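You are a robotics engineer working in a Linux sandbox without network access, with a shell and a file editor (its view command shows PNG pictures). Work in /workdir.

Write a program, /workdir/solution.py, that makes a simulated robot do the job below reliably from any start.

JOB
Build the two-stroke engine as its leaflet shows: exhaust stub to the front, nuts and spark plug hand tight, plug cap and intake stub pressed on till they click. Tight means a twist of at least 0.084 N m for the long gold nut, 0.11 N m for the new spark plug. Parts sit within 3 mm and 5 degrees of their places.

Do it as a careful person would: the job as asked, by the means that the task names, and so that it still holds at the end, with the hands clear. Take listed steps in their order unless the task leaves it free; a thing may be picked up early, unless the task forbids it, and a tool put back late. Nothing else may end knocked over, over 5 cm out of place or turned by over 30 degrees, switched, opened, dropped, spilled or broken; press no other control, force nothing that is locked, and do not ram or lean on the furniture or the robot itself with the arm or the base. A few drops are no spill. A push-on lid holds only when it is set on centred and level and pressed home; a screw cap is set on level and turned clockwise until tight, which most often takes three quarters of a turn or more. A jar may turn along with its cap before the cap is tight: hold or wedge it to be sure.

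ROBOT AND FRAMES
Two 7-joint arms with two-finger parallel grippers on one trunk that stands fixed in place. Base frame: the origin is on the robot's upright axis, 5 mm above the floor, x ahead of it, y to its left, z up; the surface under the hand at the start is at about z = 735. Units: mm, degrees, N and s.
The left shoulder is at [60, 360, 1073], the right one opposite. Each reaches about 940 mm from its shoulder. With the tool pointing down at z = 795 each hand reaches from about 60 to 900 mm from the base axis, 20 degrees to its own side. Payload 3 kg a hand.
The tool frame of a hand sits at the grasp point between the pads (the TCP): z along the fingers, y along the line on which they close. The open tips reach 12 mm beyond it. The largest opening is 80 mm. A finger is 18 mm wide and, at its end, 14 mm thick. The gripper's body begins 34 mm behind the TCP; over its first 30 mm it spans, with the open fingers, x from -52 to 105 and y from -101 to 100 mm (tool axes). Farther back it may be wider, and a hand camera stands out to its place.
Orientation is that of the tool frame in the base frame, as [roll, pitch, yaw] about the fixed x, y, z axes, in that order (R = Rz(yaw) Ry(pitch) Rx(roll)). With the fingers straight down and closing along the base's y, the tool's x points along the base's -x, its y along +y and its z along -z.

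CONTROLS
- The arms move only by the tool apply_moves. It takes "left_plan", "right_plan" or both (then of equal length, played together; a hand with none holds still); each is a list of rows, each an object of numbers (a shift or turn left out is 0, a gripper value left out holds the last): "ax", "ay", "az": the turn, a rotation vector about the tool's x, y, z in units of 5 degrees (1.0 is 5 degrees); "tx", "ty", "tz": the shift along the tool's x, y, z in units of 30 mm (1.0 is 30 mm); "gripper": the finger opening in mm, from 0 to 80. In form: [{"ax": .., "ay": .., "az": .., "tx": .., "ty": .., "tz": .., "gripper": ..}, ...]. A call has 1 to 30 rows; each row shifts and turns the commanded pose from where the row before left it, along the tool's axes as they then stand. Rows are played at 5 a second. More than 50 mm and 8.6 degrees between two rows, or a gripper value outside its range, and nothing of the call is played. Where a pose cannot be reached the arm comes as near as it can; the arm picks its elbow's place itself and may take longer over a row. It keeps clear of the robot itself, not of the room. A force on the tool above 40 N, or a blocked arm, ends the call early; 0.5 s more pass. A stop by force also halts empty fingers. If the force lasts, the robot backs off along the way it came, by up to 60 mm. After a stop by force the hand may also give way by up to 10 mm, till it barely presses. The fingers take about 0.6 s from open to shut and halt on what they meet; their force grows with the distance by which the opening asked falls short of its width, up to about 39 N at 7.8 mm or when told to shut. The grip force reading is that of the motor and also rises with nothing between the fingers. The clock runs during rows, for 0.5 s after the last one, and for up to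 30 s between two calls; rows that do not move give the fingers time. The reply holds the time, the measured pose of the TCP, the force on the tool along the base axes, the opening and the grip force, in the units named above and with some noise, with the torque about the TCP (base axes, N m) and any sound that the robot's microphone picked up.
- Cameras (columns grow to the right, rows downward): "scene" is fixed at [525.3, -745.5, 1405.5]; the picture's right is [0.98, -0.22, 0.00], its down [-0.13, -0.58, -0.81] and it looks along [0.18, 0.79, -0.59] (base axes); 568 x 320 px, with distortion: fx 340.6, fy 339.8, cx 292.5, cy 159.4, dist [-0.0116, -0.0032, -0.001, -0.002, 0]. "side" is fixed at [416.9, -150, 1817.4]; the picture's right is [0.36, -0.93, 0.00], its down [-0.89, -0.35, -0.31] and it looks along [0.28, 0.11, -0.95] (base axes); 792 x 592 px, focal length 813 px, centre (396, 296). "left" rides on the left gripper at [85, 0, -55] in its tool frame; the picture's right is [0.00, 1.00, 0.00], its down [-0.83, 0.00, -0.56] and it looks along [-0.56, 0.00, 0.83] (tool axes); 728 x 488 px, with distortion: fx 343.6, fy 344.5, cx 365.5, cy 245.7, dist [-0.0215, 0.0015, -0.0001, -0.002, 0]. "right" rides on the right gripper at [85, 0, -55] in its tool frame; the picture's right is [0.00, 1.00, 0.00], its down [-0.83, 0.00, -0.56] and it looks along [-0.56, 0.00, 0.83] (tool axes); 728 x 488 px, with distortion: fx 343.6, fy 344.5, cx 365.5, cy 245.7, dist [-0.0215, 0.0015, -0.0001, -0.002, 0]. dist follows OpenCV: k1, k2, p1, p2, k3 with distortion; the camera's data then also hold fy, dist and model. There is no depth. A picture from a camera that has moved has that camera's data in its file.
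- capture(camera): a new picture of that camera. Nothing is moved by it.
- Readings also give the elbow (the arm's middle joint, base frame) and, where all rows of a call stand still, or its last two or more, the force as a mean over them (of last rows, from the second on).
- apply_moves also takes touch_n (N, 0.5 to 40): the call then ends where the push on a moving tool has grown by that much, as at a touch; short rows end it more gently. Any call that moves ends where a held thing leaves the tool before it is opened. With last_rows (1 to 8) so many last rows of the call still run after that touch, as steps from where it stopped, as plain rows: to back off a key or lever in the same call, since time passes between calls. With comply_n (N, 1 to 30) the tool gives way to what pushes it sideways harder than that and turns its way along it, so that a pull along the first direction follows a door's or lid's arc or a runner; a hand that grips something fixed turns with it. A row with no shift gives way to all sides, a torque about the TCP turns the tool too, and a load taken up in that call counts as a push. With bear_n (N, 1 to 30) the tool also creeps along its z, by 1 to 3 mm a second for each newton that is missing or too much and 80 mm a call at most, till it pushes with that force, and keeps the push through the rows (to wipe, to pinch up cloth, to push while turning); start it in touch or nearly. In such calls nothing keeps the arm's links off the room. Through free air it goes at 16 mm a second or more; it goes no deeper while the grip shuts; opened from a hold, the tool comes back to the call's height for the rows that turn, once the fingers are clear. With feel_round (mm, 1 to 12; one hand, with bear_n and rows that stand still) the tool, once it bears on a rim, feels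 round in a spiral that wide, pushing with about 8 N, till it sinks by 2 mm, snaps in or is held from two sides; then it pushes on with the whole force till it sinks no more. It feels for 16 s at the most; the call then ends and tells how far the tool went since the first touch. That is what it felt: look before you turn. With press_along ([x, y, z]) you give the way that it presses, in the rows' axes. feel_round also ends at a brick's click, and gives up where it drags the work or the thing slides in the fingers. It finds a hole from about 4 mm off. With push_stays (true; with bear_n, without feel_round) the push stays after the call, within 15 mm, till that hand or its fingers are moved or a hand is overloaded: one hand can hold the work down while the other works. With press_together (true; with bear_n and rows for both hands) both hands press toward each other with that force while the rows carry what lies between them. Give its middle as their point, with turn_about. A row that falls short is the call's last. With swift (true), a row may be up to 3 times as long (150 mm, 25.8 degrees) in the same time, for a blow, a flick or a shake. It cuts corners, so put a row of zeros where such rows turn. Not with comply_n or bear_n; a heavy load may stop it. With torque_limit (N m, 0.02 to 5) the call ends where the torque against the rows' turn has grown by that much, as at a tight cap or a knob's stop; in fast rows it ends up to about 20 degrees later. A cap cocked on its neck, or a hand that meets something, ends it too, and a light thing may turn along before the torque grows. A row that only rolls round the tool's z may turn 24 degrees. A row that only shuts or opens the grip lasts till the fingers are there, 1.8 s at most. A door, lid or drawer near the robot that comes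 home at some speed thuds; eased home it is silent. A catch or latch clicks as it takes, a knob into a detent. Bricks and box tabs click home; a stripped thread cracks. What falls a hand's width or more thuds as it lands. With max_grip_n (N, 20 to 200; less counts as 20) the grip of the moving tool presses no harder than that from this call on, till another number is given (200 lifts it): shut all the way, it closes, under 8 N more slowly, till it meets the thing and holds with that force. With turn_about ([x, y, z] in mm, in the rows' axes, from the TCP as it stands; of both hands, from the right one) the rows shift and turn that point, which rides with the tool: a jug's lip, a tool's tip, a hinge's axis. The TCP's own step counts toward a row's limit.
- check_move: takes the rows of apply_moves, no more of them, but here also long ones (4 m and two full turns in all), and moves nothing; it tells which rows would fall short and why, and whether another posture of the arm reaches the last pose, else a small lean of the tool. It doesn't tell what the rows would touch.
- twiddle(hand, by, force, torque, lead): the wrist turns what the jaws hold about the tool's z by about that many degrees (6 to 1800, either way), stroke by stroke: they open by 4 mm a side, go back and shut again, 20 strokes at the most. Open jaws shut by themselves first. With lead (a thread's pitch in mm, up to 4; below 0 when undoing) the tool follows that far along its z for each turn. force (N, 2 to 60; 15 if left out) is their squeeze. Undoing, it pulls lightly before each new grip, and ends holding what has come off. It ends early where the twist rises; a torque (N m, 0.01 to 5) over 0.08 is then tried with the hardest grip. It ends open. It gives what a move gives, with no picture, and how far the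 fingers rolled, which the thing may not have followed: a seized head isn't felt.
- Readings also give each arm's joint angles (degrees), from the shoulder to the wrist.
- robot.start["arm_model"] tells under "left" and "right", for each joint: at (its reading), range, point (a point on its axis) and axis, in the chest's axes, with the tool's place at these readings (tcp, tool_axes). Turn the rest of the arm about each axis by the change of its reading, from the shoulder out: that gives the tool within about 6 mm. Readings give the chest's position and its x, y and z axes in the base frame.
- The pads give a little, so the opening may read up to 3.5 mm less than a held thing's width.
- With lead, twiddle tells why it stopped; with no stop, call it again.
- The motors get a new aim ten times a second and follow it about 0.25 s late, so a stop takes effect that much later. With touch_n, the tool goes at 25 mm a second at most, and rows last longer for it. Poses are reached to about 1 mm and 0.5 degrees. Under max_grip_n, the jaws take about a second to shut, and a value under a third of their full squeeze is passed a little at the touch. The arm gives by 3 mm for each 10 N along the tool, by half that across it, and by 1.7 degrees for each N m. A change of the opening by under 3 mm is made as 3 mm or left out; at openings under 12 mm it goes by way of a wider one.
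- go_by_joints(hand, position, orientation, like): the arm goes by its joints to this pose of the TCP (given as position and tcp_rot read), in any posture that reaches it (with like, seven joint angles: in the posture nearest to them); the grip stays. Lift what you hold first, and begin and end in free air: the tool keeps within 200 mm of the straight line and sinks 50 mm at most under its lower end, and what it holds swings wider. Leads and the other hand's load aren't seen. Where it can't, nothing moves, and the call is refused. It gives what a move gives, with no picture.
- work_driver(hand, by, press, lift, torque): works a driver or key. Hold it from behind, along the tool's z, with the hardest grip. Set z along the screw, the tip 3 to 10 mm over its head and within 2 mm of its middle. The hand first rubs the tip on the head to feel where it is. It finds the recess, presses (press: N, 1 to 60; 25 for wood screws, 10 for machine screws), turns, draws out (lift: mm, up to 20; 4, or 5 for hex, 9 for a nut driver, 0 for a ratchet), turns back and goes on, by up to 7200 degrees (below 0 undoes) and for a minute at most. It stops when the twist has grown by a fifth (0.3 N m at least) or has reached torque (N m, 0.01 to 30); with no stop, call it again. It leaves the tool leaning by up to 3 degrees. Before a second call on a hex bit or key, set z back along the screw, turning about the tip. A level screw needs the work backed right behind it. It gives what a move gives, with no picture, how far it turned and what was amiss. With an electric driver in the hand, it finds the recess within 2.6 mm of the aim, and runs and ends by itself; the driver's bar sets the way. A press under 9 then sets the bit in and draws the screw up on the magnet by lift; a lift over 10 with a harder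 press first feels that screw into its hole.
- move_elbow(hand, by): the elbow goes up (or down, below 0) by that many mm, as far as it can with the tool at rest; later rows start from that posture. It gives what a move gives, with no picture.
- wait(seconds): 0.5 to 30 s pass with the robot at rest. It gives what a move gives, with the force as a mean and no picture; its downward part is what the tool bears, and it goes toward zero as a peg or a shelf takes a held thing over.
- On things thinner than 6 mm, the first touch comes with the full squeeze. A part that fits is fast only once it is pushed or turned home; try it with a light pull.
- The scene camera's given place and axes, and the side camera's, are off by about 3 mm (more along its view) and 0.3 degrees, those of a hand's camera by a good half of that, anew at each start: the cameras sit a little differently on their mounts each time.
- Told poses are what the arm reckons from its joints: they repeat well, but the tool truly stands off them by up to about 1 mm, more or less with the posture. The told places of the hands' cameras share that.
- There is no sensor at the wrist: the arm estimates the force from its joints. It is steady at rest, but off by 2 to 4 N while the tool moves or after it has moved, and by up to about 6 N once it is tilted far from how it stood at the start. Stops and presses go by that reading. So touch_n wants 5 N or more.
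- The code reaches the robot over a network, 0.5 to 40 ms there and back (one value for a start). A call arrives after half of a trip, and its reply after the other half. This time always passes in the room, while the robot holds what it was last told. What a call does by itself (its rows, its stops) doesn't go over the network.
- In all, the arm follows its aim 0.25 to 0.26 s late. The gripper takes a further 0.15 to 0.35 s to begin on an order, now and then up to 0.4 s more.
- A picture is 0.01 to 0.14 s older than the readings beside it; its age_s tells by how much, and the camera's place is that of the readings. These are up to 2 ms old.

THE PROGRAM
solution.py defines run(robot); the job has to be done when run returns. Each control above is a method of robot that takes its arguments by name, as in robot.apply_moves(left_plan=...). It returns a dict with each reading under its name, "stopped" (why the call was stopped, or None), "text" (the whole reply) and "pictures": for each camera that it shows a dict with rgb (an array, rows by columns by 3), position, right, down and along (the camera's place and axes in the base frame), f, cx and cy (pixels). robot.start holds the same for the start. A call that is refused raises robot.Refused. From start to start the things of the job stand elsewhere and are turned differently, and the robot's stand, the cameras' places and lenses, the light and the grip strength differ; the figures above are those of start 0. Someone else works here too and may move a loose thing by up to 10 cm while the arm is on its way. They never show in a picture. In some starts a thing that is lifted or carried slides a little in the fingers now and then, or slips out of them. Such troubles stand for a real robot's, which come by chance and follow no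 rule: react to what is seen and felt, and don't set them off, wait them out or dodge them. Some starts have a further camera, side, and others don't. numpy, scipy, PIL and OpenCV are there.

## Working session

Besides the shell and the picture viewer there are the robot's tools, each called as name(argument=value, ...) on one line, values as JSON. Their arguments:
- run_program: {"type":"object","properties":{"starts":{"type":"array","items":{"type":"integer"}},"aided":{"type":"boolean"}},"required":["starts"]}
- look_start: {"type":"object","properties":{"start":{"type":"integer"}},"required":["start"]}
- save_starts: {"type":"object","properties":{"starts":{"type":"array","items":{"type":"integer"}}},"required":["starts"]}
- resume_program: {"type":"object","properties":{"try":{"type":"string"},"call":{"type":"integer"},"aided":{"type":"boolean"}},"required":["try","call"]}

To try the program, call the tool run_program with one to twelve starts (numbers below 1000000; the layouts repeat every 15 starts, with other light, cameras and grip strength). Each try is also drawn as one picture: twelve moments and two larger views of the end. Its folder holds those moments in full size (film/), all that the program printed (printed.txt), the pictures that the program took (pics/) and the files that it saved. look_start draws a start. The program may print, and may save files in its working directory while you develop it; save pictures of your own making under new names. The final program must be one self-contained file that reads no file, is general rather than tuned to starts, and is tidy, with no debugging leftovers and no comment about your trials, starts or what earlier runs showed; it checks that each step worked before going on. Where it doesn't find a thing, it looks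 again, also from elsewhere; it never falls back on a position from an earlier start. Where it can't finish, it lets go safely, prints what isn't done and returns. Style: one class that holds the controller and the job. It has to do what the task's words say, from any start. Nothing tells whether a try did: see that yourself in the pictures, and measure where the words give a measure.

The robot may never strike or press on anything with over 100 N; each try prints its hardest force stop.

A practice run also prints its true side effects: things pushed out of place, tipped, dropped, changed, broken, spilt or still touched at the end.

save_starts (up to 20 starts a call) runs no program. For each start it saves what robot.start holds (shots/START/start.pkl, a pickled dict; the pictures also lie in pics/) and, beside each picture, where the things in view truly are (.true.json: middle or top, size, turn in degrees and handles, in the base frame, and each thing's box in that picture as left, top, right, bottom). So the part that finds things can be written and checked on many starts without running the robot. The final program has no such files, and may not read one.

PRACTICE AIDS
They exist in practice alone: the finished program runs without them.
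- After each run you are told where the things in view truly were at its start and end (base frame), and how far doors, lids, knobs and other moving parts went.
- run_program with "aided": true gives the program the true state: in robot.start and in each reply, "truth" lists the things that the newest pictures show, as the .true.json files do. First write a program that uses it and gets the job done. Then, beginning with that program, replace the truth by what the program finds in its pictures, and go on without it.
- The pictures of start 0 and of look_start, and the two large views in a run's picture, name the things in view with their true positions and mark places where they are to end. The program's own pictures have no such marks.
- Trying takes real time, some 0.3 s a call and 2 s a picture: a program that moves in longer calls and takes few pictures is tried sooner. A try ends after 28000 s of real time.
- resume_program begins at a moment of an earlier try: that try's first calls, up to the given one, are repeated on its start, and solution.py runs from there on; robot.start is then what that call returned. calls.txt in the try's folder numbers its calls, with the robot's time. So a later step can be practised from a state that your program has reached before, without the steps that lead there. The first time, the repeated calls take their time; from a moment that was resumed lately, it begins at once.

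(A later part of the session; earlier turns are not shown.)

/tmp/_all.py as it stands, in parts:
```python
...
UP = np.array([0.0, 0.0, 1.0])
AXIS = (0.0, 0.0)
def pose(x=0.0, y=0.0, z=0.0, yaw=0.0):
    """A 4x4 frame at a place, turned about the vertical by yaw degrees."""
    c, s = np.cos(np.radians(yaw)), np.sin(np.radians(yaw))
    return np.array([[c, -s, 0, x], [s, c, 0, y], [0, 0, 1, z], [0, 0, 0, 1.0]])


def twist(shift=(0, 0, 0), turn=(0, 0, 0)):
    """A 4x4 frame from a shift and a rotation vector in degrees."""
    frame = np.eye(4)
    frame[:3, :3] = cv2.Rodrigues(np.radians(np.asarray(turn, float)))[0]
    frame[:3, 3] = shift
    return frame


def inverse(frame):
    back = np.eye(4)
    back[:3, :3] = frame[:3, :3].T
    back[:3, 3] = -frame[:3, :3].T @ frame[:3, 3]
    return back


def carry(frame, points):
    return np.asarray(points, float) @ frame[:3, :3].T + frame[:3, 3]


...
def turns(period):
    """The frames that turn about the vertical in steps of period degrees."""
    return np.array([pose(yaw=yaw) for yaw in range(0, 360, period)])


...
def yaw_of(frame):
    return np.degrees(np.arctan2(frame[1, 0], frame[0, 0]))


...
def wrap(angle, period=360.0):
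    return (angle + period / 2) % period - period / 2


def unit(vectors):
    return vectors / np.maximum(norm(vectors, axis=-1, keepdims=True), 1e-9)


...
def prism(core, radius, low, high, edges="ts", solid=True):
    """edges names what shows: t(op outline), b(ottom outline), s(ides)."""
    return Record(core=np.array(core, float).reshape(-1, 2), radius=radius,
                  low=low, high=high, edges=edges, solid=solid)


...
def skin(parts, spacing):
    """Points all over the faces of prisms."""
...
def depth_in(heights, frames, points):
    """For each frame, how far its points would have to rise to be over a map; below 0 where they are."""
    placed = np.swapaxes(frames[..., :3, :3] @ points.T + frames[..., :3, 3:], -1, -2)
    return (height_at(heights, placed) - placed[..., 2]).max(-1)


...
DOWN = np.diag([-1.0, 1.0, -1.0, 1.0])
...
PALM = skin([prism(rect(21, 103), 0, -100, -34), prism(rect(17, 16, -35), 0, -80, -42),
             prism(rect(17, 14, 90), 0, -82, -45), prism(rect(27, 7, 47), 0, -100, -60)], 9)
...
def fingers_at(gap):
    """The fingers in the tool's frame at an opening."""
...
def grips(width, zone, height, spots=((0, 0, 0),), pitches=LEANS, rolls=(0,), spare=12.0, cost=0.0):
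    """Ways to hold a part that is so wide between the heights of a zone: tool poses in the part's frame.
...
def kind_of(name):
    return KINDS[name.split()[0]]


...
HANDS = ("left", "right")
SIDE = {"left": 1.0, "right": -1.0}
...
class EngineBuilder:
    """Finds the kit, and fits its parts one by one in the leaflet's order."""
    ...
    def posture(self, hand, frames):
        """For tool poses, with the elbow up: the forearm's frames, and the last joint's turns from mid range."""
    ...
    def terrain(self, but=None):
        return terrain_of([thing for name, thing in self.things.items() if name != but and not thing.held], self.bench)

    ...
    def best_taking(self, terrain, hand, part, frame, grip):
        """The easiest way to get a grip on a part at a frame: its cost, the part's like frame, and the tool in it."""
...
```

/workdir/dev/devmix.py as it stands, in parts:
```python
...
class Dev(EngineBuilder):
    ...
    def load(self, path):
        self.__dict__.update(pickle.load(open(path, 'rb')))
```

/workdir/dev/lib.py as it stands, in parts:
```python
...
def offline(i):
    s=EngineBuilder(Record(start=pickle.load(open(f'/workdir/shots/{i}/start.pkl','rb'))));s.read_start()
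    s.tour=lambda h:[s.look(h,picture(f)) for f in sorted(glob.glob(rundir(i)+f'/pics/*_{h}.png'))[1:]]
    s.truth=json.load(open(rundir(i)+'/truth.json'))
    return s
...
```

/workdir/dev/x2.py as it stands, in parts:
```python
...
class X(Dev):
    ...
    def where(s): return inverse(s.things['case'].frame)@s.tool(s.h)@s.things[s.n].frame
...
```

```bash
cd /workdir && cat dev/x2.py; cat dev/s1.py; cat /tmp/p1.py; cat dev/lib.py
```

```text
FLAT=[3,3,1.5,.05,.05,3]; RND=[3,3,1.5,.05,.05,.01]
STEPS=[('d0','dowel',DOWEL_STUDS[0]),('d1','dowel',DOWEL_STUDS[1])]+[(n,n,AXIS) for n in('green','barrel','copper','head')]+[(f'w{i}','washer',STUDS[i]) for i in range(4)]+[(f'n{i}','nut',STUDS[i]) for i in range(4)]+[('plug','plug',AXIS),('cap','cap',AXIS),('reed','reed',POCKET),('stub','stub',POCKET)]
class X(Dev):
    def setup(s):
        s.read_start(); s.bench=735.
        T=s.things
        def add(n,m,f,sl=FLAT): T[n]=guess(m,f,sl,(n,))
        add('case',CRANKCASE,pose(671.6,42.8,734.7,-81.06),[3,3,1.5,.005,.005,3])
        add('barrel',BARREL,pose(513.3,147,735,10));add('head',HEAD,pose(653.3,212.5,735,-102.4))
        add('green',BASE_GASKET,pose(594,343.5,751,-70.3));add('copper',HEAD_GASKET,pose(698,380,751,-70.3))
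        add('reed',REED,pose(804.3,37,735,-60));add('d0',DOWEL,pose(763.3,-50.5,735),RND);add('d1',DOWEL,pose(782.4,155.5,735),RND)
        B=pose(774.2,-245.4,735,-78);add('board',BOARD,B);add('rack',RACK,pose(646,362,735,-70.3))
        for i in range(4):
            add(f'w{i}',WASHER,B@pose(-75+50*i,-40,23),RND);add(f'n{i}',NUT,B@pose(-75+50*i,-92,14))
        add('plug',PLUG,B@pose(25,20,6.3));add('cap',CAP,B@pose(72,75,14),RND);add('stub',STUB,B@pose(0,85,9),RND)
        add('leaflet',shape([prism(rect(211,(130-i*14)/2,84,203+(130+i*14)/2),0,0,40*(i+1)) for i in range(8)],20),T['case'].frame)
        s.kinds()
    def kinds(s):
        for n,k,xy in STEPS: t=s.things[n];t.kind=KINDS[k];t.model=t.kind.model;t.seat=pose(*xy,SEATS[k])
    def calib(s):
        E=s.things['case']
        for h,poses in (('right',[(0,-25),(60,0),(100,-30),(110,10),(-30,0)]),('left',[(10,-25),(-40,0),(-80,-30),(-90,10),(50,0)])):
            s.make_way_for(h);V=[]
            for i,(y,p) in enumerate(poses):
                s.travel(h,pose(*carry(E.frame,(0,0,150)),y)@DOWN@twist(turn=(0,p,0))@twist((20,0,-125)))
                V.append(s.look(h))
            fit([E],V,(12,8,5,3,2,2),[s.mounts[h]]);log(h,show(E),'mount',fs(s.mounts[h].frame))
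        E.expected=E.frame
    def planned(s,n):
        t0=time.time();p=s.plan(n,s.things['case'].frame@s.things[n].seat)
        log('PLAN',n,p.hand,f'{p.cost:.2f} grip',fs(p.grip.frame@DOWN),'pick',fs(p.source@p.grip.taking@DOWN),'put',fs(p.goal@p.grip.frame@DOWN),f'{time.time()-t0:.1f}s')
        return p
    def pick(s,n):
        p=s.p=s.planned(n);h=p.hand;s.n=n;s.h=h
        t=s.things[n];s.make_way_for(h);k=t.kind;G=p.grip.taking;t.frame=t.expected=p.source;s.goal=inverse(s.things['case'].frame)@p.goal
        word=n[0]=='n' and 'nut' or k.label.split()[-1]
        s.travel(h,s.within_reach(h,raised(t.frame@G,70)@twist((-35,0,0))),gap=k.opening);V=[s.look(h)];fit([t],V,(12,8,4,2));log(show(t))
        s.settle(h,raised(t.frame@G,25));V.append(s.look(h));fit([t],V,(4,2));log(show(t))
        s.settle(h,t.frame@G,touch_n=6);V.append(s.look(h));fit([t],V,(4,2));log(show(t),s.tr(word)[:1])
        s.set_gap(h,0,max_grip_n=k.squeeze)
        t.frame=t.expected=inverse(p.grip.frame)@G@inverse(V[-1].tool)@t.frame;t.held=True;log('in hand',fs(DOWN@t.frame))
        t.axes=inverse(t.frame)@twist((0,0,PAD))
        t.slack=np.array([1,2,1,3,3,3] if t.model.radius>30 and n!='plug' else [.01,2,.01,.01,.02,.1])
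        s.move(h,raised(s.aim[h],30),speed=60,rest=1);s.inhand()
    def inhand(s):
        t=s.things[s.n];v=s.look(s.h);fit([t],[v],(8,4,2));log('held',fs(DOWN@t.frame),f'{t.score:.2f}',t.seen,'gap',s.gap(s.h));return v
    def where(s): return inverse(s.things['case'].frame)@s.tool(s.h)@s.things[s.n].frame
    def to(s,z): return s.things['case'].frame@raised(s.goal,z-s.goal[2,3])@inverse(s.things[s.n].frame)
    def hover(s,off=(0,0)):
        E=s.things['case'];h=s.h;t=s.things[s.n];z=t.kind.mouth;s.goal=shifted(s.goal,(*off,0))
        s.travel(h,s.to(z+20),load=t)
        if s.gap(h)<3: raise SystemExit('LOST')
        v=s.inhand();E.expected=E.frame;E.slack=np.array([1,1,.5,.005,.005,.3]);fit([E],[v],(4,2));log('case',show(E))
        s.settle(h,s.to(z+7),speed=50)
        v=s.inhand()
        for i in range(7):
            e=s.to(z+max(2,4-i))[:3,3]-s.tool(h)[:3,3]
            if norm(e[:2])<.3 and i: break
            s.move(h,shifted(s.aim[h],e*[.7,.7,1]),speed=15)
        log('at',i,fs(s.where()))
    def down(s,z,speed=10,touch=5):
        ok=s.move(s.h,raised(s.aim[s.h],z-s.where()[2,3]),speed=speed,touch_n=touch);log('down',z,ok,fs(s.where()));return ok
    def feel(s,r=3,N=9):
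        s.move(s.h,rest=5,bear_n=N,feel_round=r,press_along=[float(v) for v in -s.tool(s.h)[2,:3]]);log('felt',fs(s.where()))
    def thread(s,off=(0,0)):
        s.hover(off);z=s.goal[2,3];mouth=s.things[s.n].kind.mouth
        if not s.down(max(z,mouth-7)): s.feel()
        if z<s.where()[2,3]-1: s.down(z,20,6)
        s.inhand()
    def release(s):
        h,n=s.h,s.n;t=s.things[n];s.set_gap(h,t.kind.width+8);t.held=False;t.axes=np.eye(4);t.slack=np.array(FLAT)
        t.frame=t.expected=s.things['case'].frame@t.seat
        s.move(h,raised(s.aim[h],max(30,s.bench+235-s.aim[h][2,3])),speed=80,rest=1);v=s.look(h);fit([t],[v],(6,3,2));log('released',fs(inverse(s.things['case'].frame)@t.frame),f'{t.score:.2f}',s.tr(t.kind.label.split()[-1]))
        s.move(h,rest=1);s.save(n)
    def from006(s):
        r,rd=s.robot,s.reading;s.robot=Record(start=pickle.load(open('/workdir/shots/0/start.pkl','rb')));s.reading=s.robot.start;s.setup();s.robot,s.reading=r,rd;s.ncall=208
        s.mounts['right'].frame=twist((1.17,-2.21,.61),(-.1,-.24,.18));s.mounts['left'].frame=twist((-.18,1.51,.72),(.13,.03,-.31))
        for n in ('d1','green','barrel','copper','head'): t=s.things[n];t.frame=s.things['case'].frame@t.seat
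    def tw(s,**k):
        r=s.call('twiddle',hand=s.h,**k);s.aim[s.h]=s.tool(s.h);log('   z',s.where()[2,3],'M',r[s.h+'_moment'],'clock',r['clock'],'rot',r[s.h+'_tcp_rot'])
def run(robot):
    s=Dev(robot);log(time.ctime());s.read_start()
    V=[s.look(h,robot.start['pictures'][h]) for h in HANDS]
    E=s.things['crankcase']=s.find_crankcase(V);s.bench=E.frame[2,3];log(show(E))
    s.things['leaflet']=guess(shape([prism(rect(300,90,84,340),0,0,270)],20),E.frame,[1]*6)
    T={}
    oc=s.call
    def call(c,**a):
        r=oc(c,**a)
        for t in r.get('truth') or (): T[(t['name'],tuple(t['centre']))]=t
        return r
    s.call=call
    for h in HANDS: V+=s.tour(h);log(h,s.reading['clock'],time.ctime())
    json.dump(list(T.values()),open('truth.json','w'))
exec(open('/workdir/dev/lib.py').read())
def desc(g): 
    r=Rotation.from_matrix(g.taking[:3,:3]).apply(UP);return f'{np.degrees(np.arccos(-r[2])):.0f}'
for i in map(int,sys.argv[1:]):
    s=offline(i);s.things,s.mounts,s.bench=pickle.load(open(f'/workdir/dev/world{i}.pkl','rb'));t0=time.time();out=f'{i}:'
    if 'dowel 2' not in s.things: s.register('dowel 2',guess(DOWEL,pose(568,37,s.bench+5.3,113)@twist(turn=(90,0,0))@pose(z=-7.5),[1]*6))
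    first={n:s.plan(n,s.things[n].frame) for n in ('reed','stub','cap')}
    for n in SEATS:
        t=s.things[n];g=s.seat_of(n);w=s.plan(n,t.frame,g);K=kind_of(n);T=s.terrain(n)
        if w:
            b=s.best_setting(T,w.hand,g,w.grip.frame,w.grip.width)
            if w.cost>5 or i==0: out+=f' {n[0:2]+n[-1]} {w.hand[0].upper()}{desc(w.grip)}/{w.cost:.0f}/d{b.drop:.0f}'
        else: out+=f' [{n} NONE take:{bool(s.plan(n,t.frame))} early:{bool(first.get(n))} set:{"".join(h[0] for h in HANDS if min(s.best_setting(T,h,g,q.frame,q.width).cost for q in K.grips)<99)}]'
        t.frame=raised(g.frames[0],-6*bool(K.lead))
        if K.lead and not s.plan(n,t.frame,grips=K.grips[:1]): out+=f' [{n} NO SCREW]'
    print(out,f'{time.time()-t0:.0f}s',flush=True)
import glob,json,sys,os,pickle
_src=''.join(open(f).read() for f in sorted(glob.glob('/workdir/src/*.py')))
open('/tmp/_all.py','w').write(_src)
exec(compile(_src,'/tmp/_all.py','exec'))
np.set_printoptions(precision=2,suppress=True,linewidth=180)
CAM_IN_TOOL=np.array([[0,-0.828,-0.5607,85],[1,0,0,0],[0,-0.5607,0.828,-55],[0,0,0,1.]])
def new_mount(): return guess(None,np.eye(4),[2,2,3,.25,.25,.25])
def loadview(path,mounts,gap=80):
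    p=json.load(open(path.replace('.png','.json')));p['rgb']=cv2.imread(path)[:,:,::-1].copy()
    key=(path.split('/pics')[0],path.split('_')[-1][:-4])
    v=make_view(p,mounts.setdefault(key,new_mount()));v.path=path
    if key[1] in('left','right'):
        v.tool=v.told@inverse(CAM_IN_TOOL); v.blockers.append(('fingers',fingers_at(gap),v.tool))
    return v
def draw(view,things,sc=3,pad=25,reach=2,maxw=900):
    ms=[m for t in things if (m:=find_edges(view,t,reach))]
    if not ms: return np.zeros((10,10,3),np.uint8)
    px=np.vstack([m.pixels for m in ms]);H,W=view.rgb.shape[:2]
    x0,y0=np.maximum(px.min(0)-pad,0).astype(int);x1,y1=np.minimum(px.max(0)+pad,[W,H]).astype(int)
    sc=min(sc,maxw/max(x1-x0,y1-y0))
    im=cv2.resize(view.rgb[y0:y1,x0:x1,::-1],None,fx=sc,fy=sc,interpolation=cv2.INTER_CUBIC)
    im=(255*(im/255.)**0.75).astype(np.uint8)
    for m in ms:
        ok=np.abs(edge_terms(m,0.8)[0])<0.8
        for p,o in zip(m.pixels,ok):
            cv2.circle(im,tuple(np.round((((p-[x0,y0]+.5)*sc-.5)*8)).astype(int)),9,(0,255,0) if o else (255,0,255),-1,cv2.LINE_AA,3)
    return im[::-1,::-1].copy()
def montage(name,ims,cols=3):
    rows=[]
    for k in range(0,len(ims),cols):
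        r=ims[k:k+cols];H=max(m.shape[0] for m in r)
        rows.append(np.hstack([np.pad(m,((0,H-m.shape[0]),(0,4),(0,0))) for m in r]))
    W=max(r.shape[1] for r in rows)
    cv2.imwrite(f'/workdir/view/{name}.png',np.vstack([np.pad(r,((0,4),(0,W-r.shape[1]),(0,0))) for r in rows]))
def show(t): return f'{t.frame[:3,3]} yaw {yaw_of(t.frame):.2f} tilt {tilt_of(t.frame):.2f} score {t.score:.2f} n {t.seen}'
def fitdims(build,dims,free,thing,views,reaches=(3,2,2),mounts=(),others=()):
    """joint refinement of the pose and of the free dimensions"""
    for reach in reaches:
      for it in range(3):
        thing.model=build(Record(**dims))
        fit([thing]+list(others),views,(reach,),mounts)
        n=len(free)+6;A=np.diag(np.r_[1/thing.slack**2,np.ones(len(free))*0.3]);b=np.zeros(n)
        alts=[build(Record(**{**dims,k:dims[k]+1e-4})) for k in free]
        for v in views:
            m=find_edges(v,thing,reach)
            if not m: continue
            miss,w,J,_=edge_terms(m,max(0.8,reach*0.4))
            eye=inverse(inverse(camera_of(v))@frame_in(v,thing))[:3,3]
            P=edges_from(thing.model,eye)[0]
            idx=np.argmin(((m.points[:,None]-P[None])**2).sum(2),1)
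            D=[]
            for a in alts:
                Q=edges_from(a,eye)[0]
                D.append(((Q-P)[idx]*J[:,:3]).sum(1)/1e-4 if Q.shape==P.shape else 0*miss)
            J=np.c_[J,np.array(D).T];A+=(J.T*w*4)@J;b+=(J.T*w*4)@miss
        s=np.linalg.solve(A,b);thing.frame=thing.frame@twist(s[:3],s[3:6])
        for k,d in zip(free,s[6:]): dims[k]+=d
    thing.model=build(Record(**dims));fit([thing]+list(others),views,(2,),mounts)
    print({k:round(float(dims[k]),2) for k in free}); print(show(thing))
import time
def rundir(i): return f'/workdir/runs/013_start{i}' if i<12 else f'/workdir/runs/014_start{i}'
def picture(path):
    p=json.load(open(path.replace('.png','.json')));p['rgb']=cv2.imread(path)[:,:,::-1].copy();return p
def offline(i):
    s=EngineBuilder(Record(start=pickle.load(open(f'/workdir/shots/{i}/start.pkl','rb'))));s.read_start()
    s.tour=lambda h:[s.look(h,picture(f)) for f in sorted(glob.glob(rundir(i)+f'/pics/*_{h}.png'))[1:]]
    s.truth=json.load(open(rundir(i)+'/truth.json'))
    return s
def calibrated(i):
    s=offline(i);things,s.mounts,sw=pickle.load(open(f'/tmp/cal{i}.pkl','rb'));s.things=things;s.bench=things['crankcase'].frame[2,3]
    V=[s.look(h,s.robot.start['pictures'][h]) for h in HANDS]+s.tour('left')+s.tour('right')
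    for v,w in zip(V,sw): v.sway=w
    return s,V
```

View /workdir/start0/pics/000_side.png

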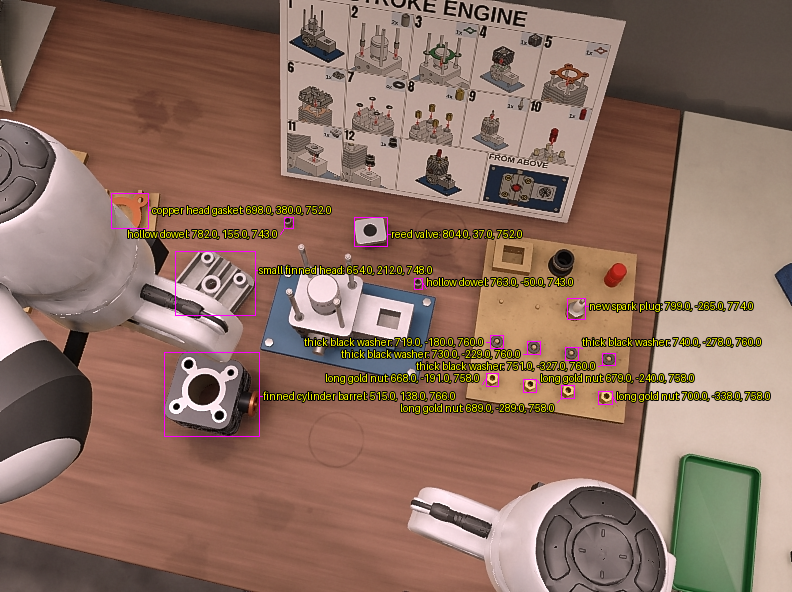

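```bash
cd /workdir && cat /tmp/m.py; cat > /tmp/q1.py <<'E'
exec(open('/workdir/dev/lib.py').read())
for i in range(15):
    s=offline(i);s.things,s.mounts,s.bench=pickle.load(open(f'/workdir/dev/world{i}.pkl','rb'))
    E=s.things['crankcase'].frame;L=s.things['leaflet'].frame@twist(turn=(-60,0,0))
    out=f'{i}: E {E[:2,3].round()} {yaw_of(E):.0f} L {(inverse(E)@L)[:2,3].round()} {yaw_of(inverse(E)@L):.0f}'
    for n in ('dowel 1','dowel 2','reed'):
        if n not in s.things: continue
        f=s.things[n].frame;c=carry(f,s.things[n].model.middle)
        out+=f' | {n[0]+n[-1]} b{c[:2].round()} e{carry(inverse(E),c)[:2].round()} l{carry(inverse(L),c)[:2].round()}'+(f' y{yaw_of(inverse(E)@f):.0f}' if n=='reed' else '')
    print(out.replace('. ',' ').replace('.]',']'))
E
python3 /tmp/q1.py
```

```text
exec(open('/workdir/dev/lib.py').read())
ims=[]
for i in range(15):
    T,_,b=pickle.load(open(f'/workdir/dev/world{i}.pkl','rb'));H=terrain_of(T.values(),b)[0]-b
    im=cv2.applyColorMap((np.sqrt(np.clip(H,0,280)/280)*255).astype(np.uint8),cv2.COLORMAP_VIRIDIS)
    for k,t in T.items():
        if k[:4] in('dowe','reed'): cv2.circle(im,tuple((t.frame[:2,3]-MAP_CORNER).astype(int)[::-1]),30,(0,0,255) if k[0]=='d' else (255,255,255),3)
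    for y in(360,-360): cv2.circle(im,(y+950,-90),790,(200,200,200),2)
    im=cv2.resize(im[150:950,350:1600][::-1,::-1],None,fx=.3,fy=.3,interpolation=cv2.INTER_AREA);cv2.putText(im,str(i),(5,20),0,.7,(255,255,255),2);ims.append(im)
montage('l',ims,4)
0: E [671  43] -81 L [ 86 204] 2 | d1 b[782 155] e[-94 127] l[-182  -71] | d2 b[763 -50] e[106  76] l[  16 -129] | rd b[804  37] e[ 26 130] l[-62 -72] y-159
1: E [675  -1] -80 L [-47 206] -2 | d1 b[ 835 -403] e[424  87] l[ 475 -103] | d2 b[ 943 -314] e[355 209] l[402  16] | rd b[ 480 -156] e[ 118 -219] l[ 180 -419] y83
2: E [676  84] -77 L [-10 205] -4 | d1 b[776  82] e[25 97] l[  43 -106] | d2 b[ 751 -340] e[429 -25] l[ 455 -198] | rd b[508 -18] e[  60 -186] l[  99 -386] y-130
3: E [664 -26] -98 L [ 35 221] -2 | d1 b[751 -30] e[-8 87] l[ -39 -135] | d2 b[537 -33] e[  24 -125] l[  -1 -346] | rd b[ 830 -116] e[ 66 176] l[ 32 -44] y168
4: E [665  52] -101 L [ -0 212] 0 | d1 b[ 597 -366] e[424  13] l[ 424 -200] | d2 b[ 778 -396] e[418 196] l[419 -17] | rd b[780 -26] e[ 55 127] l[ 55 -85] y13
5: E [658 188] -86 L [ 39 199] -2 | d1 b[819 152] e[ 46 158] l[  9 -41] | d2 b[796 193] e[  3 138] l[-33 -63] | rd b[526  97] e[  82 -138] l[  57 -335] y34
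6: E [628 147] -80 L [-15 216] -0 | d1 b[ 636 -286] e[428 -65] l[ 445 -277] | d2 b[525 100] e[  29 -110] l[  46 -325] | rd b[ 820 -122] e[297 144] l[313 -68] y-45
7: E [619 208] -77 L [-59 211] 0 | d1 b[812  96] e[151 164] l[210 -47] | d2 b[784 168] e[ 75 152] l[133 -59] | rd b[750 274] e[-36 142] l[ 22 -68] y94
8: E [643 267] -77 L [ 16 216] 1 | d1 b[828 211] e[ 97 168] l[ 80 -50] | d2 b[504 241] e[  -6 -141] l[ -29 -357] | rd b[538  -4] e[ 240 -164] l[ 216 -385] y178
9: E [669  -3] -88 L [ 13 215] 0 | d1 b[ 542 -142] e[ 135 -132] l[ 120 -348] | d2 b[ 535 -111] e[ 105 -138] l[  90 -354] | rd b[556 -57] e[  51 -115] l[  36 -330] y-21
10: E [704  35] -78 L [-49 217] -0 | d1 b[789  66] e[-13  89] l[  36 -128] | d2 b[851  38] e[ 28 144] l[ 77 -73] | rd b[868 -22] e[ 90 148] l[139 -69] y-87
11: E [ 680 -177] -104 L [-98 196] -4 | d1 b[ 712 -135] e[-49  20] l[  60 -172] | d2 b[ 827 -194] e[-20 146] l[ 81 -45] | rd b[ 773 -463] e[254 158] l[354 -16] y-166
12: E [603 111] -91 L [ 27 202] -0 | d1 b[752 -23] e[132 151] l[105 -50] | d2 b[766  14] e[ 94 164] l[ 67 -38] | rd b[727 157] e[-48 123] l[-74 -80] y-78
13: E [662  27] -100 L [-16 217] -2 | d1 b[ 491 -173] e[ 227 -133] l[ 252 -343] | d2 b[ 749 -408] e[412 164] l[429 -42] | rd b[ 839 -346] e[334 241] l[349  34] y-152
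14: E [616 170] -79 L [-64 222] 1 | d1 b[533 -99] e[ 248 -132] l[ 308 -357] | d2 b[570  36] e[123 -70] l[ 184 -294] | rd b[501 121] e[  27 -122] l[  87 -345] y-20
```

```bash
cd /workdir && python3 - <<'E'
import pickle
s=pickle.load(open('shots/0/start.pkl','rb'))
m=s['arm_model']['right']
for k,v in m.items(): print(k,v)
E
cat > /tmp/q2.py <<'E'
exec(open('/workdir/dev/lib.py').read())
def strain(self, hand, frames):
    forearm, turn = self.posture(hand, frames)
    span = norm(forearm[..., :3, 3] - self.shoulder[hand], axis=-1)
    sideways = np.vecdot(frames[..., :3, 2], unit(np.cross(UP, forearm[..., :3, 0])))
    bend = np.vecdot(frames[..., :3, 2], forearm[..., :3, 0])
    cost = (np.maximum(0.0, span - 640) / 45) ** 2 + ((turn - 35 * SIDE[hand]) / 110) ** 2 + 2 * sideways ** 2
    fine = (span > 250) & (span < 717) & (np.abs(turn) < 163) & (np.abs(bend) < 0.97)
    return np.where(fine & (frames[..., 2, 2] < -0.3), cost, np.inf)
EngineBuilder.strain=strain
for i,n in eval(sys.argv[1]):
    s=offline(i);s.things,s.mounts,s.bench=pickle.load(open(f'/workdir/dev/world{i}.pkl','rb'))
    T=s.terrain(n);K=kind_of(n);out=[]
    if n[0]=='d':
        K.likes=turns(5)
        opts=[(10.5,(0,15),11,(0,0,0),p,r) for p in (0,12,-12,24,-24,35,-35,45,-45,54,-54,62,-62,70,-70) for r in (0,12,-12,24,-24)]
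    else:
        opts=[(w,(24.7,33),33,(0,0,y+d),p,r) for w,y in((36,0),(42,90)) for d in (0,15,-15,30,-30) for p in (0,12,-12,24,-24,35,-35,45,-45,54,-54,62,-62,70,-70) for r in (0,12,-12)]
    for w,z,h,sp,p,r in opts:
        g=grips(w,z,h,[sp],[p],[r],spare=10+abs(wrap(sp[2],90))*.5)[0]
        for hand in HANDS:
            b=s.best_taking(T,hand,K,s.things[n].frame,g)
            if np.isfinite(b.cost):
                f=b.like@b.tool;fa,turn=s.posture(hand,f)
                out.append((round(float(b.cost+g.cost),1),hand[0],f'y{sp[2]} p{p} r{r} hd{yaw_of(f):.0f} turn{turn:.0f} span{norm(fa[:3,3]-s.shoulder[hand]):.0f} lift{(f-b.like@g.taking)[2,3]:.0f}'))
    print(i,n,len(out));[print('   ',o) for o in sorted(out)[:7]]
E
export OMP_NUM_THREADS=1; python3 /tmp/q2.py "[(1,'dowel 2'),(2,'dowel 1'),(3,'dowel 1'),(5,'dowel 1'),(5,'dowel 2'),(10,'dowel 1')]" > /tmp/a & python3 /tmp/q2.py "[(10,'dowel 2'),(11,'dowel 1'),(11,'dowel 2'),(0,'reed'),(3,'reed'),(10,'reed')]" >/tmp/b; wait; cat /tmp/a /tmp/b
```

```text
at [8.71, -25.22, 5.72, 141.71, 2.96, 63.42, 12.69]
range [[-164.0, 164.0], [-99.0, 99.0], [-164.0, 164.0], [6.0, 174.0], [-164.0, 164.0], [-33.0, 179.0], [-209.0, 119.0]]
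point [[60.0, -360.0, 0.0], [60.0, -360.0, 0.0], [-73.1, -380.4, 285.9], [-0.9, -361.0, 320.9], [369.3, -273.8, 222.8], [369.3, -273.8, 222.8], [455.1, -254.3, 115.8]]
axis [[0.0, 0.0, 1.0], [-0.1513, 0.9885, 0.0], [-0.4212, -0.0645, 0.9047], [-0.2397, 0.9699, -0.0424], [0.8726, 0.1961, -0.4473], [-0.2174, 0.9761, 0.0037], [-0.0006, 0.0037, -1.0]]
slides [False, False, False, False, False, False, False]
tcp [455.0, -253.9, 15.8]
tool_axes [[-1.0, 0.0023, 0.0006], [0.0023, 1.0, 0.0037], [-0.0006, 0.0037, -1.0]]
1 dowel 2 0
2 dowel 1 1
    (13.6, 'l', 'y0 p35 r12 hd-133 turn90 span700 lift6')
3 dowel 1 0
5 dowel 1 0
5 dowel 2 3
    (4.0, 'l', 'y0 p12 r0 hd-150 turn83 span707 lift2')
    (9.3, 'l', 'y0 p12 r12 hd177 turn48 span710 lift3')
    (9.8, 'l', 'y0 p24 r12 hd-150 turn75 span710 lift5')
10 dowel 1 6
    (8.8, 'l', 'y0 p35 r0 hd-110 turn116 span717 lift1')
    (11.3, 'l', 'y0 p45 r0 hd-100 turn112 span703 lift1')
    (11.6, 'l', 'y0 p35 r12 hd-123 turn98 span695 lift5')
    (13.8, 'l', 'y0 p45 r12 hd-117 turn96 span688 lift6')
    (15.1, 'l', 'y0 p54 r0 hd-90 turn107 span684 lift6')
    (20.5, 'l', 'y0 p54 r-12 hd-74 turn122 span703 lift9')
10 dowel 2 0
11 dowel 1 0
11 dowel 2 1
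    (9.6, 'r', 'y0 p12 r-12 hd153 turn-75 span711 lift3')
0 reed 0
3 reed 3
    (7.2, 'r', 'y105 p0 r-12 hd175 turn-59 span710 lift0')
    (7.6, 'r', 'y90 p0 r-12 hd160 turn-74 span701 lift2')
    (9.1, 'r', 'y60 p12 r-12 hd133 turn-99 span707 lift0')
10 reed 1
    (17.5, 'r', 'y30 p54 r12 hd29 turn-144 span706 lift1')
```

```bash
cd /workdir && cat > /tmp/q3.py <<'E'
exec(open('/workdir/dev/lib.py').read())
MARGINS=tuple(range(1,14))
W={h:skin([prism(AXIS, 45, -290, -100), prism([(0,0),(0,-SIDE[h]*75)], 26, -150, -100)], 14) for h in HANDS}
FA = skin([prism([(0, 0), (-330, 0)], 53, -50, 105), prism([(0, 0), (-150, 0)], 42, 105, 130)], 14)
O=[(hd,p,r) for hd in range(0,360,6) for p in range(-72,73,6) for r in range(-42,43,6)]
F0=np.array([pose(yaw=hd)@DOWN@twist(turn=(r,0,0))@twist(turn=(0,p,0)) for hd,p,r in O]);O=np.array(O)
for i,n in eval(sys.argv[1]):
    s=offline(i);s.things,s.mounts,s.bench=pickle.load(open(f'/workdir/dev/world{i}.pkl','rb'))
    T=s.terrain(n);K=kind_of(n);f=s.things[n].frame;print(i,n)
    for off in ((0,0,8),(0,30,8),(0,-30,8)):
      res=[]
      for h in HANDS:
        F=twist(carry(f,(0,0,12 if n[0]=='d' else 29)))@F0@twist(-np.array(off));gap=max(20 if n[0]=='d' else 56,2*abs(off[1])+20)
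        if n[0]=='r': F=F@twist((0,off[1]/2,0))
        fa,turn=s.posture(h,F);span=norm(fa[:,:3,3]-s.shoulder[h],axis=1);bend=np.vecdot(F[:,:3,2],fa[:,:3,0])
        k=np.flatnonzero((span<717.5)&(abs(turn)<160)&(F[:,2,2]<-.3)&(bend<.985))
        if not len(k): continue
        k=k[depth_in(T[1],F[k],fingers_at(gap).skin)<0]
        for m in (2,4,6,9,13):
            for pts,fr in ((PALM,F),(W[h],F),(FA,fa)):
                if len(k): k=k[depth_in(T[m],fr[k],pts)<-m/2]
            if len(k):
                j=k[np.argmin(abs(O[k,2])*3+abs(O[k,1]))];res.append(f'{h[0]}m{m}:{len(k)} hd{O[j,0]-(n[0]=="r")*yaw_of(f):.0f},p{O[j,1]},r{O[j,2]},t{turn[j]:.0f},s{span[j]:.0f}')
      print('   ',off[1],' | '.join(res),flush=True)
E
export OMP_NUM_THREADS=1; python3 /tmp/q3.py "[(1,'dowel 2'),(2,'dowel 1'),(3,'dowel 1'),(5,'dowel 1'),(5,'dowel 2'),(10,'dowel 1')]" > /tmp/a & python3 /tmp/q3.py "[(10,'dowel 2'),(11,'dowel 1'),(11,'dowel 2'),(0,'reed'),(3,'reed'),(10,'reed')]" >/tmp/b; wait; cat /tmp/a /tmp/b
```

```text
1 dowel 2
    0 
    30 
    -30 rm2:1 hd180,p36,r0,t133,s717
2 dowel 1
    0 lm2:11 hd174,p-6,r-6,t-125,s704 | lm4:1 hd228,p-24,r-6,t-83,s707
    30 lm2:16 hd192,p-12,r0,t-107,s710 | lm4:5 hd204,p-18,r0,t-98,s717 | lm6:3 hd210,p-18,r0,t-93,s710
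    -30 lm2:5 hd180,p-6,r-12,t-122,s703
3 dowel 1
    0 rm2:3 hd180,p-12,r12,t121,s710 | rm4:1 hd168,p-18,r12,t110,s717
    30 rm2:1 hd144,p-18,r12,t90,s710
    -30 
5 dowel 1
    0 lm2:17 hd12,p-6,r0,t75,s688 | lm4:5 hd12,p6,r6,t67,s716 | lm6:2 hd12,p6,r6,t67,s716
    30 lm2:8 hd210,p12,r0,t-81,s658
    -30 lm2:15 hd6,p6,r0,t63,s716 | lm4:6 hd6,p6,r0,t63,s716 | lm6:3 hd6,p6,r0,t63,s716 | lm9:1 hd6,p6,r0,t63,s716
5 dowel 2
    0 lm2:28 hd36,p6,r0,t90,s689 | lm4:11 hd30,p12,r0,t83,s707 | lm6:6 hd30,p12,r0,t83,s707 | lm9:1 hd30,p18,r6,t77,s712
    30 lm2:35 hd18,p6,r0,t76,s708 | lm4:13 hd18,p6,r0,t76,s708 | lm6:6 hd24,p6,r0,t81,s709 | lm9:2 hd24,p12,r6,t76,s714
    -30 lm2:27 hd336,p6,r0,t33,s702 | lm4:11 hd0,p12,r0,t54,s712 | lm6:1 hd354,p12,r0,t49,s716
10 dowel 1
    0 lm2:30 hd66,p24,r0,t118,s715 | lm4:21 hd66,p24,r0,t118,s715 | lm6:13 hd72,p36,r0,t115,s713 | lm9:5 hd72,p42,r0,t114,s717
    30 lm2:5 hd246,p-30,r6,t-64,s710 | lm4:1 hd78,p42,r6,t113,s717
    -30 lm2:2 hd66,p36,r-6,t115,s714 | lm4:1 hd66,p36,r-6,t115,s714 | lm6:1 hd66,p36,r-6,t115,s714 | lm9:1 hd66,p36,r-6,t115,s714
10 dowel 2
    0 
    30 
    -30 
11 dowel 1
    0 
    30 
    -30 lm2:2 hd90,p54,r0,t107,s661 | rm2:2 hd90,p54,r0,t-5,s682
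11 dowel 2
    0 rm2:13 hd318,p0,r0,t-99,s704 | rm4:3 hd354,p6,r-12,t-54,s714
    30 rm2:2 hd0,p0,r0,t-55,s698
    -30 rm2:5 hd324,p-12,r0,t-103,s702
0 reed
    0 lm2:40 hd30,p6,r-6,t-146,s712 | lm4:19 hd-72,p18,r12,t101,s717 | lm6:12 hd-60,p30,r12,t104,s717 | lm9:7 hd-72,p24,r18,t91,s713 | lm13:1 hd-66,p30,r18,t93,s714 | rm2:7 hd54,p0,r30,t122,s717
    30 lm2:52 hd42,p18,r0,t-129,s673 | lm4:25 hd114,p-18,r-6,t-71,s714 | lm6:17 hd-66,p24,r18,t98,s715 | lm9:6 hd-60,p30,r18,t99,s715 | lm13:1 hd-72,p30,r30,t77,s710 | rm2:15 hd96,p18,r-6,t139,s703 | rm4:11 hd96,p18,r24,t158,s717 | rm6:6 hd90,p18,r30,t157,s715 | rm9:2 hd66,p6,r36,t137,s716 | rm13:1 hd78,p12,r36,t148,s717
    -30 lm2:50 hd84,p18,r0,t-74,s704 | lm4:18 hd-66,p18,r6,t109,s714 | lm6:8 hd-72,p24,r12,t96,s715 | lm9:4 hd-72,p24,r12,t96,s715 | lm13:1 hd-66,p30,r12,t98,s715 | rm2:1 hd42,p12,r12,t88,s699
3 reed
    0 rm2:336 hd-52,p-12,r0,t-45,s685 | rm4:215 hd278,p0,r-6,t-71,s714 | rm6:150 hd284,p0,r-6,t-65,s716 | rm9:95 hd284,p0,r-6,t-65,s716 | rm13:56 hd-70,p0,r-12,t-55,s714
    30 rm2:264 hd266,p0,r0,t-86,s715 | rm4:151 hd272,p0,r0,t-80,s716 | rm6:112 hd-70,p0,r-6,t-58,s715 | rm9:73 hd-70,p0,r-6,t-58,s715 | rm13:39 hd-70,p0,r-6,t-58,s715
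    -30 rm2:414 hd-52,p-6,r0,t-46,s704 | rm4:266 hd98,p30,r0,t76,s649 | rm6:218 hd98,p30,r0,t76,s649 | rm9:152 hd98,p30,r0,t76,s649 | rm13:108 hd104,p30,r0,t85,s647
10 reed
    0 rm2:23 hd357,p42,r0,t97,s699 | rm4:12 hd357,p42,r0,t97,s699 | rm6:7 hd357,p42,r0,t97,s699 | rm9:5 hd357,p42,r0,t97,s699
    30 rm2:14 hd363,p30,r12,t138,s709 | rm4:3 hd405,p54,r18,t-146,s713 | rm6:1 hd345,p18,r36,t135,s717
    -30 rm2:31 hd345,p36,r0,t89,s702 | rm4:20 hd351,p42,r0,t84,s698 | rm6:15 hd351,p42,r0,t84,s698 | rm9:8 hd351,p42,r0,t84,s698
```

```bash
cd /workdir && ls runs | head -50; grep -h -i "twiddle\|   z " runs/01[0-2]*/log.txt | cut -c1-420 | head -24; grep -h "feel_round" runs/0*/log.txt | cut -c1-520 | head -6
```

```text
002_start0
003_start0
005_start0
006_start0
007_start0
008_start0
009_start0
010_start0
011_start0
012_start0
013_start0
013_start1
013_start10
013_start11
013_start2
013_start3
013_start4
013_start5
013_start6
013_start7
013_start8
013_start9
014_start12
014_start13
014_start14
  #254 twiddle right {'by': 360, 'lead': 1.0, 'force': 15} p[649.7, 10.4, 944.1] F[0.9, 0.6, -0.6] gap 21.7/0.1 fingers rolled: 360.0 | strokes: 4
   z 191.89444616753218 M [-0.06, 0.25, -0.07] clock 337.4 rot [-179.8, 0.3, -139.9]
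  #256 twiddle right {'by': 1800, 'lead': 1.0, 'force': 15, 'torque': 0.1} p[649.0, 10.8, 941.0] F[1.0, 0.9, -1.6] gap 21.7/0.1 fingers rolled: 1020.0 | strokes: 7
   z 188.79754102348429 M [0.04, -0.01, -0.1] clock 402.4 rot [179.9, 0.4, 99.5]
  #259 twiddle right {'by': 1080, 'lead': 1.0, 'force': 15, 'torque': 0.1} p[648.8, 10.0, 938.7] F[0.2, -0.5, -2.5] gap 21.7/0.0 fingers rolled: 740.0 | strokes: 7 | stopped: the twist at the wrist rose to the torque asked for
   z 186.4926083685122 M [0.19, -0.1, 0.01] clock 472.2 rot [179.5, -0.8, -70.4]
  #261 twiddle right {'by': 60, 'lead': 1.0, 'force': 15, 'torque': 0.12} p[648.9, 10.1, 938.6] F[0.8, -0.3, -2.2] gap 21.7/0.0 fingers rolled: 2.0 | strokes: 2 | stopped: the twist at the wrist rose to the torque asked for
   z 186.38989140974792 M [0.08, 0.06, -0.04] clock 484.1 rot [179.8, -0.8, -74.9]
  #259 twiddle right {'by': 1080, 'lead': 1.0, 'force': 15, 'torque': 0.1} p[648.8, 10.0, 938.7] F[0.2, -0.5, -2.5] gap 21.7/0.0 fingers rolled: 740.0 | strokes: 7 | stopped: the twist at the wrist rose to the torque asked for
   z 186.4926083685122 M [0.19, -0.1, 0.01] clock 472.2 rot [179.5, -0.8, -70.4]
  #261 twiddle right {'by': 60, 'lead': 1.0, 'force': 15, 'torque': 0.2} p[649.0, 10.4, 938.7] F[0.8, 0.2, -1.9] gap 21.7/0.0 fingers rolled: 17.0 | strokes: 2 | stopped: the twist at the wrist rose to the torque asked for
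   z 186.489497748936 M [0.23, -0.01, -0.03] clock 485.0 rot [179.9, -0.7, -90.3]
  #263 twiddle right {'by': 60, 'lead': 1.0, 'force': 15, 'torque': 0.35} p[649.7, 10.2, 938.6] F[-1.1, 0.8, -1.8] gap 21.3/0.1 fingers rolled: 60.0 | strokes: 1
   z 186.3868005867813 M [-0.08, -0.24, -0.01] clock 493.5 rot [-179.5, -0.5, -150.0]
  #265 twiddle right {'by': 60, 'lead': 1.0, 'force': 15, 'torque': 0.7} p[649.7, 9.8, 938.6] F[0.1, 0.3, -1.5] gap 22.0/0.1 fingers rolled: 60.0 | strokes: 1
   z 186.39286532303748 M [-0.22, -0.23, 0.02] clock 501.0 rot [-179.5, 0.3, 149.5]
  #326 twiddle right {'by': 1080, 'lead': 1.0, 'force': 15, 'torque': 0.2} p[644.8, 72.6, 948.8] F[0.3, 1.0, -0.8] gap 0.0/30.7 fingers rolled: 0.0 | strokes: 0 | stopped: the jaws are shut, and hold nothing
   z 196.21582024888372 M [-0.18, -0.05, -0.07] clock 568.5 rot [-179.8, 0.3, -174.0]
  #356 twiddle right {'by': 1080, 'lead': 1.25, 'force': 15, 'torque': 0.2} p[672.3, 42.1, 955.5] F[0.6, 0.2, -1.4] gap 19.2/0.1 fingers rolled: 1010.0 | strokes: 7
   z 174.85933250833472 M [0.04, 0.1, -0.05] clock 655.6 rot [-179.9, -0.7, 108.6]
  #358 twiddle right {'by': 1080, 'lead': 1.25, 'force': 15, 'torque': 0.2} p[671.4, 40.6, 953.8] F[0.2, 0.5, -1.3] gap 19.2/0.0 fingers rolled: 416.0 | strokes: 6 | stopped: the twist at the wrist rose to the torque asked for
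   z 173.13634174587827 M [0.0, -0.11, 0.01] clock 708.1 rot [179.8, 0.3, -131.3]
  #113 apply_moves left {'bear_n': 9, 'feel_round': 3, 'press_along': [0.03489949670250097, 0.06623352813053776, 0.9971936345972598]} p[679.0, 45.0, 927.4] F[-0.8, -1.0, 0.0] gap 63.0/18.2 the left tool went since the first touch: [4.7, 1.3, -12.7] | stopped in row 5 (left hand): it sank and bears again, or is held from two sides; the commanded pose is now the measured one
  #144 apply_moves left {'bear_n': 9, 'feel_round': 3, 'press_along': [0.0052359638314195805, -0.0017453044413689243, 0.9999847691815926]} p[676.7, 10.6, 915.5] F[0.7, -2.1, -5.8] gap 26.2/38.8 the left tool went since the first touch: [-0.7, -0.1, -79.9]
  #175 apply_moves left {'bear_n': 9, 'feel_round': 3, 'press_along': [0.03141075907812829, 0.0017444671517077754, 0.9995050380305706]} p[675.5, 44.0, 903.4] F[0.4, -0.1, -0.6] gap 63.0/17.9 the left tool went since the first touch: [3.5, -0.3, -38.3] | stopped in row 5 (left hand): it sank and bears again, or is held from two sides; the commanded pose is now the measured one
  #98 apply_moves right {'bear_n': 9, 'feel_round': 3, 'press_along': [0.00523596383141958, -1.22514845490862e-16, 0.9999862922474267]} p[703.7, 17.4, 898.5] F[-0.1, 0.1, 0.1] gap 9.4/39.0 the right tool went since the first touch: [-2.0, -1.9, -54.7] | stopped in row 5 (right hand): it sank and bears again, or is held from two sides; the commanded pose is now the measured one
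  #123 apply_moves left {'bear_n': 9, 'feel_round': 3, 'press_along': [0.355106962408137, -0.0016315777701840228, 0.9348242525754483]} p[629.6, 67.9, 941.7] F[0.2, -2.8, 6.3] gap 0.0/29.8 the left tool went since the first touch: [-9.5, -0.1, -3.0]
  #147 apply_moves left {'bear_n': 9, 'feel_round': 3, 'press_along': [-0.01047178411624579, -0.0034904600205917643, 0.9999390773573492]} p[674.2, 45.9, 939.1] F[-3.2, -0.3, 8.0] gap 61.6/18.2 the left tool went since the first touch: [4.2, 3.4, -3.3]
```

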